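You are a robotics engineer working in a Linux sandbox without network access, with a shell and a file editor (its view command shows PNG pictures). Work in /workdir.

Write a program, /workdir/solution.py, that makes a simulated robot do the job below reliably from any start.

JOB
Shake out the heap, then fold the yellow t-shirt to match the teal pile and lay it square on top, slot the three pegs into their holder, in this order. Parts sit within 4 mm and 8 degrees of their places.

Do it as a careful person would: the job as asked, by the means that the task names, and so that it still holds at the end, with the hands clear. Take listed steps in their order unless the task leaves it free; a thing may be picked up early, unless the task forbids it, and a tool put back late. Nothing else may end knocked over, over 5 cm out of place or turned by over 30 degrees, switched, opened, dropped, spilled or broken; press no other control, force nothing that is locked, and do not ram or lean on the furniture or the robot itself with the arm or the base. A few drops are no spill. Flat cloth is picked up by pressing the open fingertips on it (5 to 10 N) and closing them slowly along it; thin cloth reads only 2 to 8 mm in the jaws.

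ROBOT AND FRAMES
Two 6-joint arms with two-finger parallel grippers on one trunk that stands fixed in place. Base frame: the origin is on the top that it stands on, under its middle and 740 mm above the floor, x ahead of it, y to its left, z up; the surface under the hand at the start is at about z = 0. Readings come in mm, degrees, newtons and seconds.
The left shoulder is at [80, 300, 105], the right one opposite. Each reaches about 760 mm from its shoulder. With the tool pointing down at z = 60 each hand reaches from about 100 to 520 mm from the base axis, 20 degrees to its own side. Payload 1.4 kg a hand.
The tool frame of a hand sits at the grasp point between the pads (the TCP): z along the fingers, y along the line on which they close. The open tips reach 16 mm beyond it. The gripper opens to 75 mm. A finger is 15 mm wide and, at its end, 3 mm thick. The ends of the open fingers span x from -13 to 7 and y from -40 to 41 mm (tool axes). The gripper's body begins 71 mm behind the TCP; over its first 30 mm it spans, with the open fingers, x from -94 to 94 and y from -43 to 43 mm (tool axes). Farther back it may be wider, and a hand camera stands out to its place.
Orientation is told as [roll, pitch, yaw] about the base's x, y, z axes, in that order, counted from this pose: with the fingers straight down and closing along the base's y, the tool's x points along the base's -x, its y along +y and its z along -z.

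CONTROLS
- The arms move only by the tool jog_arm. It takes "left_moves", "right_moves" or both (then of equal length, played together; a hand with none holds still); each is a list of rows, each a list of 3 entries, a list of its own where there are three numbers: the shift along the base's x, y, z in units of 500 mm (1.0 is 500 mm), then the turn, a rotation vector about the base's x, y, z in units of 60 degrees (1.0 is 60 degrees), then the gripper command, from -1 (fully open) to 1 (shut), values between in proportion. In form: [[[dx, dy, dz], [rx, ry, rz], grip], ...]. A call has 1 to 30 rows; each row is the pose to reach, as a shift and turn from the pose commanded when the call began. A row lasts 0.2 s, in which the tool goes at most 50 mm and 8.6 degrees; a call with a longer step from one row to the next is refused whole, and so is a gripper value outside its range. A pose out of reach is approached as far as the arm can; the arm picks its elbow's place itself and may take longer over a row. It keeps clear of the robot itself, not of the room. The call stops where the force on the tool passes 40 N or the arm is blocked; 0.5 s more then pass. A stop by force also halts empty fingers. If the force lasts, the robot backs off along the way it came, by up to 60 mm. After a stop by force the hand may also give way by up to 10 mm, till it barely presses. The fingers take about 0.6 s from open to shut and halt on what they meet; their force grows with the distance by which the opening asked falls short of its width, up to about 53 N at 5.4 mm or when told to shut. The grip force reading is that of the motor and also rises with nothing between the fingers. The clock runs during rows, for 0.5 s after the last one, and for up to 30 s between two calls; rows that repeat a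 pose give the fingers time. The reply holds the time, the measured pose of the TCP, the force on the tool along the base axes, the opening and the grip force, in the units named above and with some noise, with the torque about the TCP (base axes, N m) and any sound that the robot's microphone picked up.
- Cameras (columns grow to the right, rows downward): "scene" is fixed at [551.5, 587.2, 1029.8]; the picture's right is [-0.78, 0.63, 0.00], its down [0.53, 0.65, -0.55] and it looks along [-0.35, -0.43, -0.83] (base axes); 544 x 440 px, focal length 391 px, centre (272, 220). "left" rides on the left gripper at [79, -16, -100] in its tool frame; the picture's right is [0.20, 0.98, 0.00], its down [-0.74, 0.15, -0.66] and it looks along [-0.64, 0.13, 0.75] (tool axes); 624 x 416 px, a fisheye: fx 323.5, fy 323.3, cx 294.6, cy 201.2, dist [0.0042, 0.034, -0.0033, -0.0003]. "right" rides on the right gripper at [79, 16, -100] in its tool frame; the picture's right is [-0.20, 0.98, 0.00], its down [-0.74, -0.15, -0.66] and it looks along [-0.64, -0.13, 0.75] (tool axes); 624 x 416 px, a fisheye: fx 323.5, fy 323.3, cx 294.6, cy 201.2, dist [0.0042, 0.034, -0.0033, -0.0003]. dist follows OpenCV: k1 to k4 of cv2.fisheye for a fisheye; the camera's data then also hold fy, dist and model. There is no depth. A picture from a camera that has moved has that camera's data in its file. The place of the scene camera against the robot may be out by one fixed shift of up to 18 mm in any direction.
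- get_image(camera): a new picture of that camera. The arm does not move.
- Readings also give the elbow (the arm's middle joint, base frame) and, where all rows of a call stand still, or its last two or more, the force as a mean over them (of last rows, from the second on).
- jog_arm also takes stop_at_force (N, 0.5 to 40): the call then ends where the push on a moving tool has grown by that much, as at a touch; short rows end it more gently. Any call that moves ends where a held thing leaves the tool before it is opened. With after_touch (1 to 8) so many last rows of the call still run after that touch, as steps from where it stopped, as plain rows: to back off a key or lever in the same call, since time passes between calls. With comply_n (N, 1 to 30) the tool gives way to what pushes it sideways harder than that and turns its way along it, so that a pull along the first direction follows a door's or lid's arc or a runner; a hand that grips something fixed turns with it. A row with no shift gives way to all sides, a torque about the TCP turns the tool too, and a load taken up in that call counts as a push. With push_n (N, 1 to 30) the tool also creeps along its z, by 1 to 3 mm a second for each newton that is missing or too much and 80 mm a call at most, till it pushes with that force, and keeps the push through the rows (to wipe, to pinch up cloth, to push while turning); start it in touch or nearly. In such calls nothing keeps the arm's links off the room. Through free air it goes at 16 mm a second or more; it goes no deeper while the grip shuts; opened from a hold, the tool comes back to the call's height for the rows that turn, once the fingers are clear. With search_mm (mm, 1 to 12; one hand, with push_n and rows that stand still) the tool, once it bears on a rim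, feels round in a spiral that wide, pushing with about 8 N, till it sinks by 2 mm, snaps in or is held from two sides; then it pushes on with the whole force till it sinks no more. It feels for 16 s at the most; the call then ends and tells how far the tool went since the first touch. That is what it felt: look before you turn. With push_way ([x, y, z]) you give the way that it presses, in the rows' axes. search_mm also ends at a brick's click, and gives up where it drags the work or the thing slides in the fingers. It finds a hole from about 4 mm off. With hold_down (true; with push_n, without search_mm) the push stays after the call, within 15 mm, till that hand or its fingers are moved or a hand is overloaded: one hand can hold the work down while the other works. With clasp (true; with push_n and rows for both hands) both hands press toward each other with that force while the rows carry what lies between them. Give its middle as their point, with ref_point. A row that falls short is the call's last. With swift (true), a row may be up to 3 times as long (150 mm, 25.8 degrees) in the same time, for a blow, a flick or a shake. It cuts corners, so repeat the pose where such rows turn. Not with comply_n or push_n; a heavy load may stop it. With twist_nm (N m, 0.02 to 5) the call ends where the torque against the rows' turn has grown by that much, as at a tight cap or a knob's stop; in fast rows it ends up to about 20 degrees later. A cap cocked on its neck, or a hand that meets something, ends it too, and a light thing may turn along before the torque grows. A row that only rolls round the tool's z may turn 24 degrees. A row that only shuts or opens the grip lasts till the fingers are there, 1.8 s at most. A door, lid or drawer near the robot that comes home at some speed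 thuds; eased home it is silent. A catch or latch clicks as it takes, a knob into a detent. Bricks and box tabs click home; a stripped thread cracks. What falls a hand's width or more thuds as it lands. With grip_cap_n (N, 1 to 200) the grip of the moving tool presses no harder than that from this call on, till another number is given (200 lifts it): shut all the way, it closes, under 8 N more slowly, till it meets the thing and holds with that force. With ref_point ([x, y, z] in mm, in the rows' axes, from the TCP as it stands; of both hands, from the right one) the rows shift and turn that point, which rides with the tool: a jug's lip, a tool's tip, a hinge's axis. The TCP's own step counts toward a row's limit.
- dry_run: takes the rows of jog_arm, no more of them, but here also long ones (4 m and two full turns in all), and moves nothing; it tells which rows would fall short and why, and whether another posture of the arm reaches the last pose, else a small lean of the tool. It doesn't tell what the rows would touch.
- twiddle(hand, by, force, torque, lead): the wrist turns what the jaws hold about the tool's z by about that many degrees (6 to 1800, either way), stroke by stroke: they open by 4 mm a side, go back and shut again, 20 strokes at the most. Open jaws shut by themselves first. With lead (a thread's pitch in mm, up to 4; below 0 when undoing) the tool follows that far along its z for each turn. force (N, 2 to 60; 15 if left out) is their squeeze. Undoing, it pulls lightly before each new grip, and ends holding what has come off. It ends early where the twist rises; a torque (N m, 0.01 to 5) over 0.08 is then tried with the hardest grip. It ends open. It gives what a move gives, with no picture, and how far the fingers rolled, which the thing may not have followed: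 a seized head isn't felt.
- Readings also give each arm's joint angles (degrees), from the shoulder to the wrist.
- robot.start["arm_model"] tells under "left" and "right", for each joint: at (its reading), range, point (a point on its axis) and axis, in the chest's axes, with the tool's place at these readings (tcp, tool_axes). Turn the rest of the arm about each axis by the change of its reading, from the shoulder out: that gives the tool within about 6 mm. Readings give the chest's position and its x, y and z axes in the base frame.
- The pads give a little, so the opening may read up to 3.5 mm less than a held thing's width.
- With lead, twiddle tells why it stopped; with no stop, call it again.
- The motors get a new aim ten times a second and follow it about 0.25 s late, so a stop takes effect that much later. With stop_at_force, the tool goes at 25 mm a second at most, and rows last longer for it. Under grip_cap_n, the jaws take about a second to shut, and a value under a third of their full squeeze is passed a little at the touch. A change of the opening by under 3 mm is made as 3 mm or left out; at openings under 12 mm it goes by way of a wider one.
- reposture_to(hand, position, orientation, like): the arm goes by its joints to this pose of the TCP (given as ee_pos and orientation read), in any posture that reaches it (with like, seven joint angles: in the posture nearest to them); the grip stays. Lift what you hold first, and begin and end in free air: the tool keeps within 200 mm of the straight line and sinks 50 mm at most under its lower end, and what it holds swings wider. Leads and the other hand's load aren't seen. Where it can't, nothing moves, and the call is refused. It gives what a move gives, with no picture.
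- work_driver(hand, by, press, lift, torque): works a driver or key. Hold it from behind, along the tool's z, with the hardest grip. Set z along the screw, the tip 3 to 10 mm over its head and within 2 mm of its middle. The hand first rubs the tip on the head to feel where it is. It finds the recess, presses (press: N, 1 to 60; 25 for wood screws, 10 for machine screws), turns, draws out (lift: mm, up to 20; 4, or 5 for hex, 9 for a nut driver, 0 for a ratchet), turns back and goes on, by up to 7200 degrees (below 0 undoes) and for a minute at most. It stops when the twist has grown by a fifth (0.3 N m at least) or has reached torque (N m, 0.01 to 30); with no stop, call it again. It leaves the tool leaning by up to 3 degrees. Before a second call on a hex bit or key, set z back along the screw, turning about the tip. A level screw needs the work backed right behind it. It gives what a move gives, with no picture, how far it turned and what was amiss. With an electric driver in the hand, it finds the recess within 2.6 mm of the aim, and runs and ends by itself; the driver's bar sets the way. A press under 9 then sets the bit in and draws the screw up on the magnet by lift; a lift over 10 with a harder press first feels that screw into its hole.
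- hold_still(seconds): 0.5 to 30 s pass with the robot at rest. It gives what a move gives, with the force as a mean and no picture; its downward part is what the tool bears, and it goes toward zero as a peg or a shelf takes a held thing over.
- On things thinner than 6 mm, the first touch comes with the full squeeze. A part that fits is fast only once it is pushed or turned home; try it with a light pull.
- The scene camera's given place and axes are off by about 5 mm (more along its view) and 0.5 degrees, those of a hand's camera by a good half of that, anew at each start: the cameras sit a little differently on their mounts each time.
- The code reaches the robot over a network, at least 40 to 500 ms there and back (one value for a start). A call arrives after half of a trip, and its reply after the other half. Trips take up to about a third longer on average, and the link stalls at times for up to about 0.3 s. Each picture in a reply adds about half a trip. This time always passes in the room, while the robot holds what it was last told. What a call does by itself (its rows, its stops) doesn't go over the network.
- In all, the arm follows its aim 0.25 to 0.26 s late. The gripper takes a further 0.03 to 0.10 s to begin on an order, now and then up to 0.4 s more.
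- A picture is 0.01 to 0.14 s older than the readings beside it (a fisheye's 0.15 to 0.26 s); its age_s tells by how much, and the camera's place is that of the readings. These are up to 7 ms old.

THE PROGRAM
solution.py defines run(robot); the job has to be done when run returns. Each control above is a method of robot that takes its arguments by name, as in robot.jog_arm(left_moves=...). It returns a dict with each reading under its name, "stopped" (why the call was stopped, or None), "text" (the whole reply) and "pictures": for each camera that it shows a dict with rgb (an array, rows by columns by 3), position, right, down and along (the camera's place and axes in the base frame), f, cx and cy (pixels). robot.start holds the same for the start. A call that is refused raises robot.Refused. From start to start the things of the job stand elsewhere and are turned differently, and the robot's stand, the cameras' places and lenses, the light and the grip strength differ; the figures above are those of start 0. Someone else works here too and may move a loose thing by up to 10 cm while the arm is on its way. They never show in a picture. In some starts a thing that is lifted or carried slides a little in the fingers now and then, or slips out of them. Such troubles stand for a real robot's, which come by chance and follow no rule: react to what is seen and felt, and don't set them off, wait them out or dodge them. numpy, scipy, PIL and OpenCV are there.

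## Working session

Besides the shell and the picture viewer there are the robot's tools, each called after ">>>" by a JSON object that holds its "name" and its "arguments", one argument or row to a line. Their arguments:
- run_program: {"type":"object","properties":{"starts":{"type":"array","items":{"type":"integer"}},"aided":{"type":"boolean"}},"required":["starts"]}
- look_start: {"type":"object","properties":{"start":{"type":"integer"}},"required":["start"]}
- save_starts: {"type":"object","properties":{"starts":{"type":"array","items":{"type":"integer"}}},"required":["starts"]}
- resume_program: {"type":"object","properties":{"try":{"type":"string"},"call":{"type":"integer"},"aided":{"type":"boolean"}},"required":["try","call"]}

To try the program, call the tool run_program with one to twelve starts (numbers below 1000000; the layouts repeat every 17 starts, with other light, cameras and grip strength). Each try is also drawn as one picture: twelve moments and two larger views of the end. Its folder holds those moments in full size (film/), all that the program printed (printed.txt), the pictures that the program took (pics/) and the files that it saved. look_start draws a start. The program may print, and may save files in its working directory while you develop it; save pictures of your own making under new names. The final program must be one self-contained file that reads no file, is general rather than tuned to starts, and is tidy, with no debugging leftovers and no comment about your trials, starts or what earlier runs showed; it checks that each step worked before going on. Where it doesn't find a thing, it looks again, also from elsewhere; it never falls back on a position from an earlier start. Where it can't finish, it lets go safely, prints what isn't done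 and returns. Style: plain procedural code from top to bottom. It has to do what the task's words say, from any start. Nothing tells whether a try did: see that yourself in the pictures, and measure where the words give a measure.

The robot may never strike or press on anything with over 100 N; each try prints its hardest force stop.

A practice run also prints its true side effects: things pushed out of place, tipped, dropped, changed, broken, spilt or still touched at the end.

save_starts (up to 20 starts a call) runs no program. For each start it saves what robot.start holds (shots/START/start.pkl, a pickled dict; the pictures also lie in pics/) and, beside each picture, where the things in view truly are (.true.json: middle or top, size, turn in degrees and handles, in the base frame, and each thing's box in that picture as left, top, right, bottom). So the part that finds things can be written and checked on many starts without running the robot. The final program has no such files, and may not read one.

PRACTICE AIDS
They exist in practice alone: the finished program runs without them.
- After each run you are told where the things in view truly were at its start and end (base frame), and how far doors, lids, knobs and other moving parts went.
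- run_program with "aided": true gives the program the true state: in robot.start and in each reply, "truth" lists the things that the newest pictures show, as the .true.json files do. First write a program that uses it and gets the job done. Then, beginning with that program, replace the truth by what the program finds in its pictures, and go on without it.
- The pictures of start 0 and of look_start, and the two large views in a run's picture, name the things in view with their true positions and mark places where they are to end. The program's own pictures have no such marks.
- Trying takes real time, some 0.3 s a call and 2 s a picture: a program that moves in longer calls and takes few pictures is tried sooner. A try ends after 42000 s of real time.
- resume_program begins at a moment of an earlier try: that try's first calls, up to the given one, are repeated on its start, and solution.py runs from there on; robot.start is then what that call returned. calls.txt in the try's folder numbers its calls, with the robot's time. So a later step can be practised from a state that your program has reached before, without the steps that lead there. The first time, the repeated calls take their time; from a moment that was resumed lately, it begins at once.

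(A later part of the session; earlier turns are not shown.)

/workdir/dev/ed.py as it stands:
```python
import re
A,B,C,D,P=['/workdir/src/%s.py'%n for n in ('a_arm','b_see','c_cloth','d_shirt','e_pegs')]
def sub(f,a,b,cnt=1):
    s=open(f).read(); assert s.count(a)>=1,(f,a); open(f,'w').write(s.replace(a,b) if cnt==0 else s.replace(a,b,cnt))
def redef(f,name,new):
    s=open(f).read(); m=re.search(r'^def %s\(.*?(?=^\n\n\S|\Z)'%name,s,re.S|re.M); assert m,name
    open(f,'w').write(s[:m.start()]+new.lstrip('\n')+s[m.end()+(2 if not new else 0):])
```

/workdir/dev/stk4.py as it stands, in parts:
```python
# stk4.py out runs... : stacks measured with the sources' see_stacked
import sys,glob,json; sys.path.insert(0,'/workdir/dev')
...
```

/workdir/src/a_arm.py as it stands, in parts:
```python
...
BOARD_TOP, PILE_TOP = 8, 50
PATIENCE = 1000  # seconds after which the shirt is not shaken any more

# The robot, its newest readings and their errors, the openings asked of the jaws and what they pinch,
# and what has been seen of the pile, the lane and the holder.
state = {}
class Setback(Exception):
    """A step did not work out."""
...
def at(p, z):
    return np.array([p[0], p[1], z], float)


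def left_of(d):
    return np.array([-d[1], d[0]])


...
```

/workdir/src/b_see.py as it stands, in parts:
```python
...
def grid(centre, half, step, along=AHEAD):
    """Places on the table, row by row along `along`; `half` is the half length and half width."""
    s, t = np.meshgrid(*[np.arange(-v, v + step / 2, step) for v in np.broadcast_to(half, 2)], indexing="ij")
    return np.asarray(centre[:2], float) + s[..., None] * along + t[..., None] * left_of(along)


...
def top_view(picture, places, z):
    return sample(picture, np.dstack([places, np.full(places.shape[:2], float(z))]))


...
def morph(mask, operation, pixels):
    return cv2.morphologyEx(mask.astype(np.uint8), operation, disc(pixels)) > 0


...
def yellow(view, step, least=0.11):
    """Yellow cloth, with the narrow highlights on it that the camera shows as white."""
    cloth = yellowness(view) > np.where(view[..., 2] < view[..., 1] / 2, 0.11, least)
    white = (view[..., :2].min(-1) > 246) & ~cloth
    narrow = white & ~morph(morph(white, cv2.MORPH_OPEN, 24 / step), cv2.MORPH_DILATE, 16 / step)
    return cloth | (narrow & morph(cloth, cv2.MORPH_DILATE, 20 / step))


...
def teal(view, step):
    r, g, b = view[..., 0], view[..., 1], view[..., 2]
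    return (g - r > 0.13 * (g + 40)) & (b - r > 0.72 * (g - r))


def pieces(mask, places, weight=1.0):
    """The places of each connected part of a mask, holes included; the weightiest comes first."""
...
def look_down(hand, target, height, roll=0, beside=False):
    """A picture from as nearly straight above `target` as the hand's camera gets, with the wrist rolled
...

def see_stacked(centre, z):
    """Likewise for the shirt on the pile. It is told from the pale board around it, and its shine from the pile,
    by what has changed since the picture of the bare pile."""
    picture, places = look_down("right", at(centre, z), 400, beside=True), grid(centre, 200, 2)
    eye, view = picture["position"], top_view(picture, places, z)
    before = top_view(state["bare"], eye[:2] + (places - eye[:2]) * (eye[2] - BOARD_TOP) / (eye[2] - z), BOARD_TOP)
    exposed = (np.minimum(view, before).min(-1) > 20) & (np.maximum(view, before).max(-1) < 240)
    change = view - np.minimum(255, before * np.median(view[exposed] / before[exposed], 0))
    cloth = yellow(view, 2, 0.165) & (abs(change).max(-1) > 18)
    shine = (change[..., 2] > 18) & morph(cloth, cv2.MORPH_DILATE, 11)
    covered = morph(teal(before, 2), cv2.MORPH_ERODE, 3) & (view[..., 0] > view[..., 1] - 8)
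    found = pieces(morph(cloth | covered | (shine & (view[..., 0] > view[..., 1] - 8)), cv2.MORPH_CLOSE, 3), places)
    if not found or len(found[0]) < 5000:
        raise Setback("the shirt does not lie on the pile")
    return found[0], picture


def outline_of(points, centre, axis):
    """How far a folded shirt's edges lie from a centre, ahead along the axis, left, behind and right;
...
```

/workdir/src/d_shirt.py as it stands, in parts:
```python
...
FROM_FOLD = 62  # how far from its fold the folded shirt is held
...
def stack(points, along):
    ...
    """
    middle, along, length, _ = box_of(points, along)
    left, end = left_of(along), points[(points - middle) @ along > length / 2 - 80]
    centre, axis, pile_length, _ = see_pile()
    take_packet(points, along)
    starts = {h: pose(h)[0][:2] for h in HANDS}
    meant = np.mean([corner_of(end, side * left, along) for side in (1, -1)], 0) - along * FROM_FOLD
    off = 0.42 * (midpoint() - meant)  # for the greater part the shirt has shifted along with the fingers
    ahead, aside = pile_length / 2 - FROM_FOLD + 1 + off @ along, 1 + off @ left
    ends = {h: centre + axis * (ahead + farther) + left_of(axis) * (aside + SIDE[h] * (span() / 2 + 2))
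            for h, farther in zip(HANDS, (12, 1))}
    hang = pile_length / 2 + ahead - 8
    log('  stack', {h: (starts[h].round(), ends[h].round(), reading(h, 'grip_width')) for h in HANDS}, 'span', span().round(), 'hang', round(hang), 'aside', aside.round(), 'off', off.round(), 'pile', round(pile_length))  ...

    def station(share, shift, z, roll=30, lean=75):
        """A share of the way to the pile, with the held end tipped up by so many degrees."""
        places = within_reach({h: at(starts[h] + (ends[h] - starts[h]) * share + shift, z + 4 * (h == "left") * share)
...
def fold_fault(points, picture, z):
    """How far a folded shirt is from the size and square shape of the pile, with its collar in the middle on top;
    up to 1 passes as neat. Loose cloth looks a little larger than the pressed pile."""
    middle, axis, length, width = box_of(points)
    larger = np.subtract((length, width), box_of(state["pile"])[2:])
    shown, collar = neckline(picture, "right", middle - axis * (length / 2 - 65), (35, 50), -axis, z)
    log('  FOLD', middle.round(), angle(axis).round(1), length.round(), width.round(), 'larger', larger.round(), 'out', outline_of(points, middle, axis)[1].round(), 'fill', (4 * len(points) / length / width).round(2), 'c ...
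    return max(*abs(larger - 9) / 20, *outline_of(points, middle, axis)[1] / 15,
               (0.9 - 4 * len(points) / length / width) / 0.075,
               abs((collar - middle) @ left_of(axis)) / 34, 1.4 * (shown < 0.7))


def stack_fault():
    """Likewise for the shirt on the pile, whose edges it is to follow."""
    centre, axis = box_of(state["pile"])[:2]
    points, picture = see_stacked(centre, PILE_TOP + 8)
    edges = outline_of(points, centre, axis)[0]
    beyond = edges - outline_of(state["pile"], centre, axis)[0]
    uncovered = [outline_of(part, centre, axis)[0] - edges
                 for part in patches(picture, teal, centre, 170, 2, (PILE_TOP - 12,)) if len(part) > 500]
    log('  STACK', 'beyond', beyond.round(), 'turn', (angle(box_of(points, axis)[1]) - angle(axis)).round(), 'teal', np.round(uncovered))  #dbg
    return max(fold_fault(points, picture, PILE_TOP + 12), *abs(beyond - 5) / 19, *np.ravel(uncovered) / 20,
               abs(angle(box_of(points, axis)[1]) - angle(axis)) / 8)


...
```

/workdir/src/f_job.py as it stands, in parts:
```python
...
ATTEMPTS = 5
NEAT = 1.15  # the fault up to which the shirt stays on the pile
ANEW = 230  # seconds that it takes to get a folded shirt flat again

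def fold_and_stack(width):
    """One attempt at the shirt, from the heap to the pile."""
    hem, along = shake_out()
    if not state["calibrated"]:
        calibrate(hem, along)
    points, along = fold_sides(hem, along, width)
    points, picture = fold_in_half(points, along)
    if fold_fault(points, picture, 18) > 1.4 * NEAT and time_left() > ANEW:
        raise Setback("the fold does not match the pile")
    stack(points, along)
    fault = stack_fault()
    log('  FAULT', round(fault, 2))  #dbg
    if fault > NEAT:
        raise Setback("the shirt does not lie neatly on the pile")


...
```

```bash
cd /workdir; python - <<'E'
import sys; sys.path.insert(0,'dev')
from ed import *
F='/workdir/src/f_job.py'
redef(B,'see_stacked','''
def see_stacked(centre, z):
    """Likewise for the shirt on the pile. What has changed since the picture of the bare pile, at equal exposure,
    tells it from the pale board, also where it shines white."""
    picture, places = look_down("right", at(centre, z), 400, beside=True), grid(centre, 200, 2)
    eye, view = picture["position"], top_view(picture, places, z)
    before = top_view(state["bare"], eye[:2] + (places - eye[:2]) * (eye[2] - BOARD_TOP) / (eye[2] - z), BOARD_TOP)
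    exposed = (np.minimum(view, before).min(-1) > 20) & (np.maximum(view, before).max(-1) < 240)
    change = view - np.minimum(255, before * np.median(view[exposed] / before[exposed], 0))
    cloth = yellow(view, 2, 0.165) & (abs(change).max(-1) > 18)
    shine = ((change[..., 2] > 24) & morph(cloth, cv2.MORPH_DILATE, 9)) | morph(teal(before, 2), cv2.MORPH_ERODE, 3)
    whole = morph(cloth | (shine & (view[..., 0] > view[..., 1] - 8)), cv2.MORPH_CLOSE, 3)
    found = pieces(cloth | morph(whole, cv2.MORPH_OPEN, 13), places)
    if not found or len(found[0]) < 5000:
        raise Setback("the shirt does not lie on the pile")
    return found[0], picture
''')
sub(D,'''    return max(*abs(larger - 9) / 20, *outline_of(points, middle, axis)[1] / 15,
               (0.9 - 4 * len(points) / length / width) / 0.075,
               abs((collar - middle) @ left_of(axis)) / 34, 1.4 * (shown < 0.7))''','''    return max(*abs(larger - 9) / 17, *outline_of(points, middle, axis)[1] / 15,
               (0.9 - 4 * len(points) / length / width) / 0.075,
               abs((collar - middle) @ left_of(axis)) / 26 if shown > 0.7 else 1.4)''')
sub(D,'*abs(beyond - 5) / 19','*abs(beyond - 4) / 20')
sub(D,'pile_length / 2 - FROM_FOLD + 1 + off @ along, 1 + off @ left','pile_length / 2 - FROM_FOLD - 2 + off @ along, off @ left - 1')
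sub(F,'NEAT = 1.15  # the fault up to which the shirt stays on the pile\n','HOPELESS = 1.6  # the fault from which a fold is not even tried on the pile\n')
sub(F,'> 1.4 * NEAT and','> HOPELESS and')
sub(F,'if fault > NEAT:','if fault > 1:')
sub(A,'PATIENCE = 1000','PATIENCE = 820')
E
python dev/stk4.py /tmp/a.png runs/040_start1* runs/039_* runs/038_*; sed -n 1,112p src/fake.py | grep -n -i "stack\|deep\|NEAT\|see_folded"
```

```text
040:105 #200 pile 214x175 shirt 225x189 beyond [ 16.   2. -12.   8.] out [ 3.  2. 12.  4.] turn 4 fill 0.88 collar 1.6 -20 FAULT 0.80
040:106 #188 pile 220x181 shirt 230x187 beyond [ 4. -2. -2.  2.] out [ 6.  9. 10.  1.] turn 5 fill 0.87 collar 2.1 4 FAULT 0.65
040:107 #200 pile 217x177 shirt 226x192 beyond [ 2. 12.  4.  0.] out [ 1.  4. 11.  3.] turn 0 fill 0.89 collar 1.1 0 FAULT 0.73
040:108 #195 pile 217x178 shirt 218x180 beyond [-1.  5.  2. -4.] out [2. 4. 5. 2.] turn 3 fill 0.91 collar 1.7 0 FAULT 0.50
040:109 #211 pile 218x179 shirt 228x175 beyond [16. -4. -9. -6.] out [4. 4. 7. 5.] turn 7 fill 0.88 collar 3.4 -7 FAULT 0.96
040:109 #457 pile 218x179 shirt 215x181 beyond [ -5.   4.  -2. -10.] out [9. 4. 4. 8.] turn 1 fill 0.85 collar 2.2 6 FAULT 0.70
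040:110 #231 pile 219x181 shirt 227x194 beyond [ 5. 12.  3. -9.] out [ 1.  2.  9. 10.] turn -5 fill 0.88 collar 2.0 2 FAULT 0.70
040:111 #203 pile 224x182 shirt 236x193 beyond [13. -3. -1.  5.] out [4. 6. 6. 5.] turn 0 fill 0.88 collar 2.4 -1 FAULT 0.45
040:112 #196 pile 216x178 shirt 226x188 beyond [ 3. 10.  3.  0.] out [2. 0. 8. 4.] turn 1 fill 0.92 collar 2.2 -10 FAULT 0.53
040:113 #222 pile 221x180 shirt 231x197 beyond [ 23.   8. -20.  -4.] out [ 1.  9. 14.  7.] turn 0 fill 0.84 collar 2.2 -31 FAULT 1.21
040:113 #448 pile 221x180 shirt 234x211 beyond [13. 15. -2.  8.] out [ 3. 10.  8.  2.] turn 2 fill 0.89 collar 2.6 -3 FAULT 1.30
040:114 #200 pile 219x181 shirt 228x179 beyond [ 2. -4.  2. -4.] out [ 1.  2. 10.  7.] turn 1 fill 0.89 collar 1.9 22 FAULT 0.85
040:115 #186 pile 216x175 shirt 219x167 beyond [  4.   8.  -4. -16.] out [3. 5. 7. 1.] turn -2 fill 0.91 collar 1.4 9 FAULT 1.04
040:116 #239 pile 220x178 shirt 228x192 beyond [ 4. -1. -1. -3.] out [ 2.  6.  9. 14.] turn 0 fill 0.85 collar 2.0 -5 FAULT 0.93
039:60 #204 pile 216x176 shirt 234x204 beyond [15. -0.  3. 15.] out [ 4. 16.  4.  2.] turn 4 fill 0.87 collar 1.6 -28 FAULT 1.09
039:70 #197 pile 221x178 shirt 231x185 beyond [ 16.  18.  -6. -14.] out [ 0.  4. 10.  0.] turn 2 fill 0.92 collar 1.7 18 FAULT 0.90
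039:75 #200 pile 223x182 shirt 230x198 beyond [ 7.  6. -5.  6.] out [8. 2. 7. 4.] turn 3 fill 0.88 collar 2.0 8 FAULT 0.53
039:77 #195 pile 217x176 shirt 239x204 beyond [12.  9.  8. 14.] out [4. 2. 9. 4.] turn 2 fill 0.90 collar 1.5 15 FAULT 1.07
039:80 #208 pile 218x179 shirt 229x180 beyond [ 5. -1. -2. -4.] out [ 5.  0. 10.  8.] turn -2 fill 0.88 collar 1.1 7 FAULT 0.67
039:86 #187 pile 218x178 shirt 222x204 beyond [ 2. 10.  2. -3.] out [ 2.  8.  8. 13.] turn 1 fill 0.84 collar 3.3 17 FAULT 0.97
039:88 #198 pile 224x183 shirt 232x208 beyond [ 5. 12. -1.  7.] out [3. 2. 8. 6.] turn 0 fill 0.87 collar 1.3 0 FAULT 0.96
038:68 #262 pile 218x178 shirt 226x191 beyond [-3.  9.  6.  1.] out [ 2.  2. 13.  5.] turn -1 fill 0.88 collar 1.8 4 FAULT 0.85
038:71 #200 pile 226x185 shirt 244x204 beyond [15. 13.  1.  6.] out [2. 2. 8. 2.] turn 1 fill 0.91 collar 1.5 4 FAULT 0.62
038:73 #205 pile 217x177 shirt 228x184 beyond [12. -2. -3.  3.] out [2. 1. 9. 4.] turn -2 fill 0.89 collar 2.3 -8 FAULT 0.61
038:75 #325 pile 223x181 shirt 226x200 beyond [-1.  8. -2.  2.] out [ 5.  5. 14.  6.] turn 6 fill 0.86 collar 1.7 18 FAULT 0.92
038:76 #192 pile 221x182 shirt 218x200 beyond [-10.   5.  10.   0.] out [ 4.  4.  4. 12.] turn -1 fill 0.88 collar 2.6 31 FAULT 1.19
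038:77 #241 pile 218x177 shirt 238x167 beyond [ 16. -18.   1.   7.] out [1. 2. 9. 1.] turn 0 fill 0.91 collar 1.2 5 FAULT 1.12
038:77 #405 pile 218x177 shirt 221x178 beyond [ 10. -16.  -6.   7.] out [3. 6. 5. 4.] turn -2 fill 0.88 collar 1.3 -4 FAULT 1.01
038:79 #203 pile 217x176 shirt 232x203 beyond [14. 18. -1.  2.] out [1. 3. 9. 6.] turn 0 fill 0.88 collar 2.6 -6 FAULT 1.05
038:80 #208 pile 217x179 shirt 223x177 beyond [  3. -19.   2.   1.] out [2. 7. 7. 7.] turn -8 fill 0.86 collar 1.5 10 FAULT 1.16
038:81 #185 pile 219x177 shirt 229x194 beyond [11. 11. -6. -7.] out [ 4.  3.  9. 14.] turn 4 fill 0.86 collar 1.6 -1 FAULT 0.94
038:81 #390 pile 220x178 shirt 225x183 beyond [ 6.  9. -5. -9.] out [4. 6. 8. 2.] turn 0 fill 0.88 collar 1.5 10 FAULT 0.65
038:83 #192 pile 221x180 shirt 224x190 beyond [11.  6. -7. -2.] out [3. 2. 6. 6.] turn 0 fill 0.91 collar 1.4 0 FAULT 0.55
038:83 #484 pile 220x182 shirt 226x188 beyond [ 9.  5. -3. -7.] out [2. 2. 7. 8.] turn -1 fill 0.89 collar 1.5 15 FAULT 0.58
larger l,w, beyond: median [ 9.1 12.1  6.3  6.  -1.3  0.1] sd [ 5.6 10.4  7.1  9.1  5.6  7.2]
42:                r=f(*a,**k); after([x.function for x in inspect.stack(0)]); return r
47:            for n,k in dict(shake_and_lay='s1',lay_crosswise='cross',lay_in_lane='flat',fold_side='f2' if s.stage=='f1' else 'f1',fold_in_half='half',stack='on',draw_out='s1').items():
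63:                if h=='right' and kw.get('push_n') and g<0 and (s.stage in('half','on')) and 'push_board' in [x.function for x in __import__('inspect').stack(0)]:
82:        if camera!='scene': eff=np.vstack([n['twists'](camera,p+R@n['TIP'],R,eye),np.kron(np.eye(2),R.T)])
```

View /tmp/a.png

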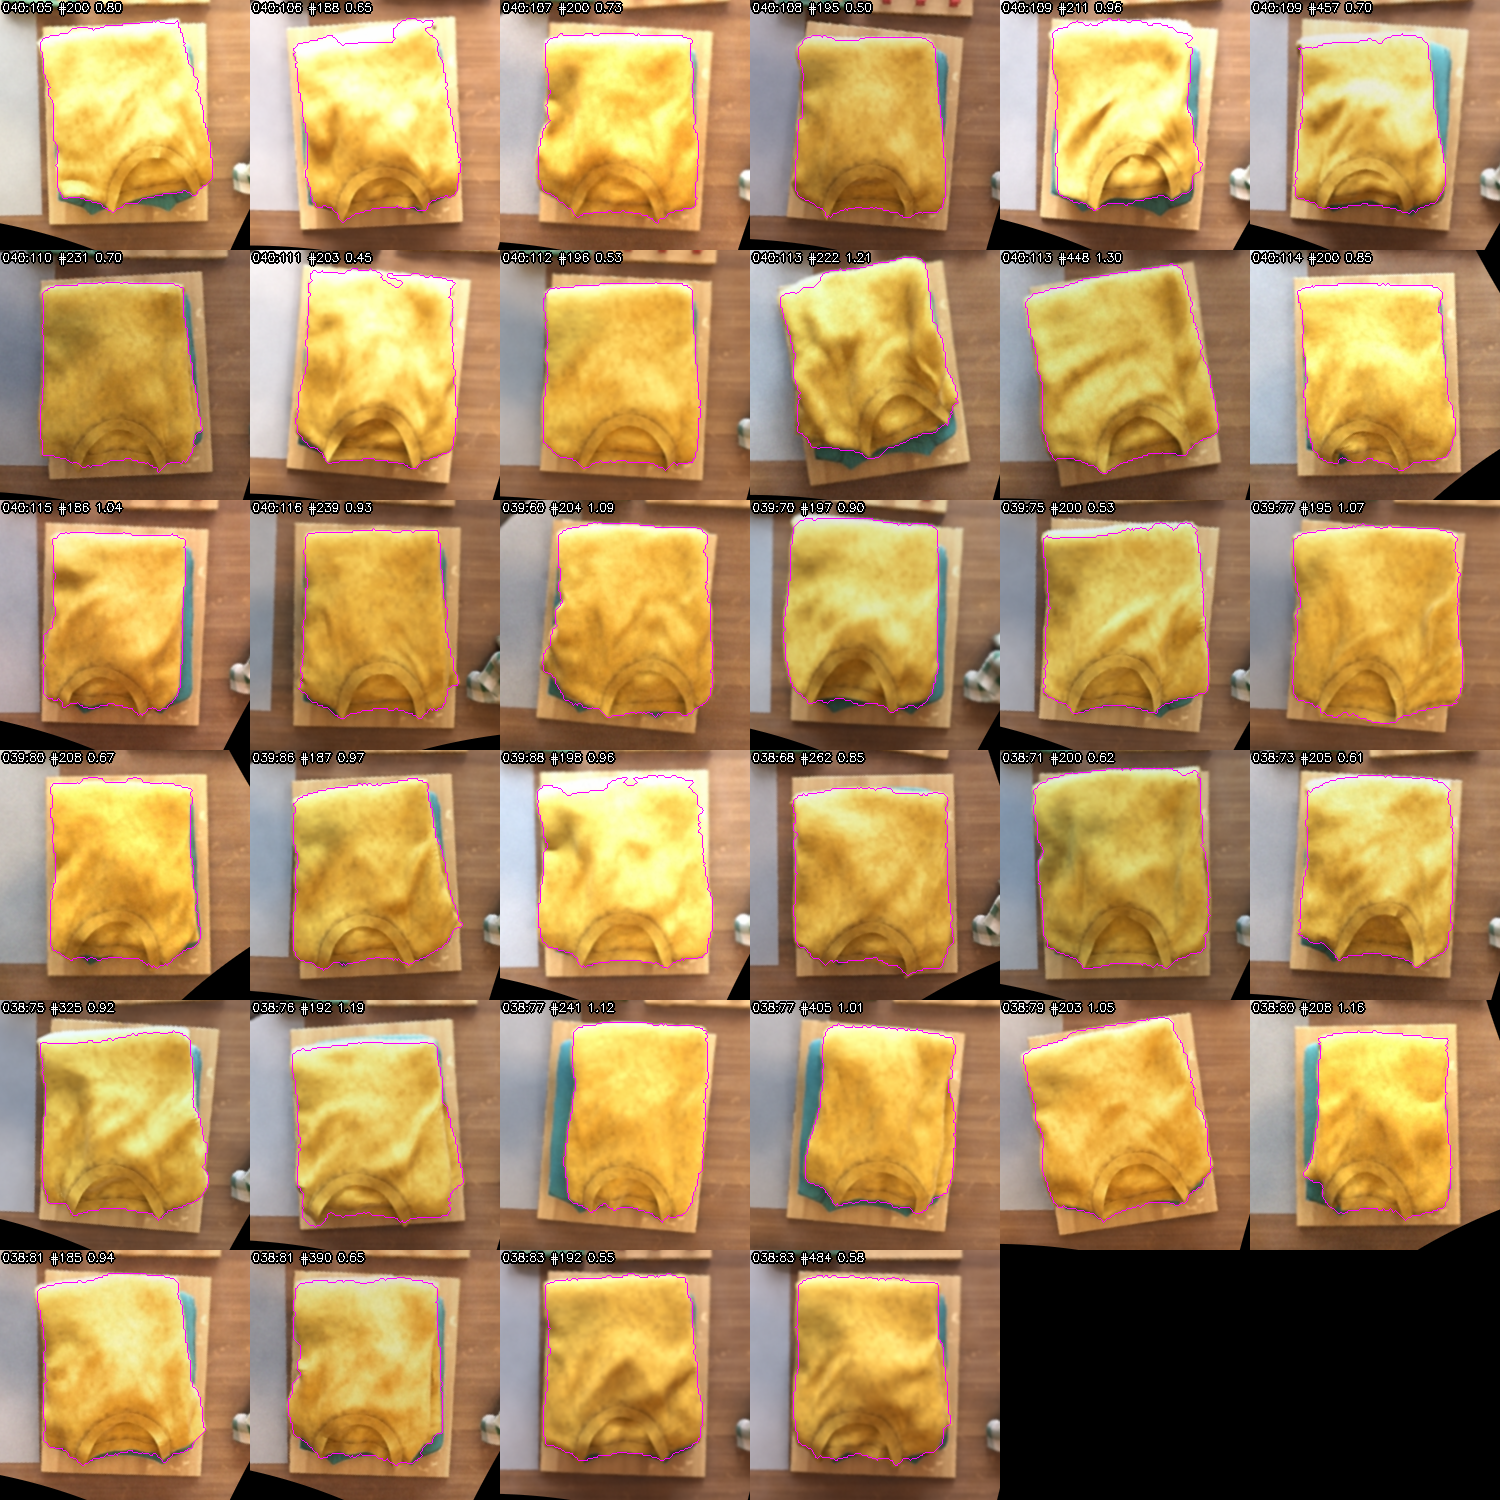

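```bash
cd /workdir; sed -i 's/^PATIENCE = 820/PATIENCE = 840/' src/a_arm.py; sed -i 's/# and what has been seen of the pile, the lane and the holder./# and what has been seen of the pile, the lane and the holder./' src/a_arm.py; python dev/clean.py solution.py; diff old/solution_040.py solution.py; (timeout 250 python src/fake.py 3 2>&1 | tail -12)
```

```text
unused local teal step
unused local green step
unused local red step
undefined set()
1824 lines triple blanks 0
39,40c39,40
< PILE_TOP = 50
< PATIENCE = 1000  # seconds after which the shirt is not shaken any more
---
> BOARD_TOP, PILE_TOP = 8, 50
> PATIENCE = 840  # seconds after which the shirt is not shaken any more
423,427d422
< def deep_yellow(view, step):
<     """The same, without the pale wood of the board under the pile."""
<     return yellow(view, step, 0.165)
< 
< 
587a583,599
> def see_stacked(centre, z):
>     """Likewise for the shirt on the pile. What has changed since the picture of the bare pile, at equal exposure,
>     tells it from the pale board, also where it shines white."""
>     picture, places = look_down("right", at(centre, z), 400, beside=True), grid(centre, 200, 2)
>     eye, view = picture["position"], top_view(picture, places, z)
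>     before = top_view(state["bare"], eye[:2] + (places - eye[:2]) * (eye[2] - BOARD_TOP) / (eye[2] - z), BOARD_TOP)
>     exposed = (np.minimum(view, before).min(-1) > 20) & (np.maximum(view, before).max(-1) < 240)
>     change = view - np.minimum(255, before * np.median(view[exposed] / before[exposed], 0))
>     cloth = yellow(view, 2, 0.165) & (abs(change).max(-1) > 18)
>     shine = ((change[..., 2] > 24) & morph(cloth, cv2.MORPH_DILATE, 9)) | morph(teal(before, 2), cv2.MORPH_ERODE, 3)
>     whole = morph(cloth | (shine & (view[..., 0] > view[..., 1] - 8)), cv2.MORPH_CLOSE, 3)
>     found = pieces(cloth | morph(whole, cv2.MORPH_OPEN, 13), places)
>     if not found or len(found[0]) < 5000:
>         raise Setback("the shirt does not lie on the pile")
>     return found[0], picture
> 
> 
1275c1287
<             state["pile"] = see_folded(teal, box_of(points)[0], PILE_TOP - 12)[0]
---
>             state["pile"], state["bare"] = see_folded(teal, box_of(points)[0], PILE_TOP - 12)
1326c1338
<     ahead, aside = pile_length / 2 - FROM_FOLD + 1 + off @ along, 1 + off @ left
---
>     ahead, aside = pile_length / 2 - FROM_FOLD - 2 + off @ along, off @ left - 1
1360c1372
<     return max(*abs(larger - 9) / 20, *outline_of(points, middle, axis)[1] / 15,
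---
>     return max(*abs(larger - 9) / 17, *outline_of(points, middle, axis)[1] / 15,
1362c1374
<                abs((collar - middle) @ left_of(axis)) / 34, 1.4 * (shown < 0.7))
---
>                abs((collar - middle) @ left_of(axis)) / 26 if shown > 0.7 else 1.4)
1368c1380
<     points, picture = see_folded(deep_yellow, centre, PILE_TOP + 8)
---
>     points, picture = see_stacked(centre, PILE_TOP + 8)
1373c1385
<     return max(fold_fault(points, picture, PILE_TOP + 12), *abs(beyond - 5) / 19, *np.ravel(uncovered) / 20,
---
>     return max(fold_fault(points, picture, PILE_TOP + 12), *abs(beyond - 4) / 20, *np.ravel(uncovered) / 20,
1767c1779
< NEAT = 1.15  # the fault up to which the shirt stays on the pile
---
> HOPELESS = 1.6  # the fault from which a fold is not even tried on the pile
1778c1790
<     if fold_fault(points, picture, 18) > 1.4 * NEAT and time_left() > ANEW:
---
>     if fold_fault(points, picture, 18) > HOPELESS and time_left() > ANEW:
1782c1794
<     if fault > NEAT:
---
>     if fault > 1:
Done: the shirt
Done: the pegs
calibration errors [-1  0  7] [0 0 8] [0 1 7] [0 0 8] [0 1 2] [-1 -1  6] [ 1  0 12] [-1  1  4] [-2  0  5] [-2 -1  4] [-1  1  4] [-1  0  2] [-1  1  3] [-1  2  4]
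END 3 276.9 cpu 37 bad [] gap [(153.2, 24, 66, 108), (156.5, 27, 69, 54), (168.5, 27, 75, 54), (181.9, 10, 61, 106), (185.2, 15, 64, 54), (213.5, 17, 240, 42), (216.2, 12, 80, 41), (256.2, 11, 74, 102), (260.7, 20, 72, 34), (263.8, 28, 111, 47), (265.9, 27, 111, 107), (267.0, 27, 111, 107)]
```

```bash
cd /workdir; cp solution.py old/solution_041.py; cp -r src old/src_041; python -c "import ast;ast.parse(open('solution.py').read())"
```

```text
(no output)
```

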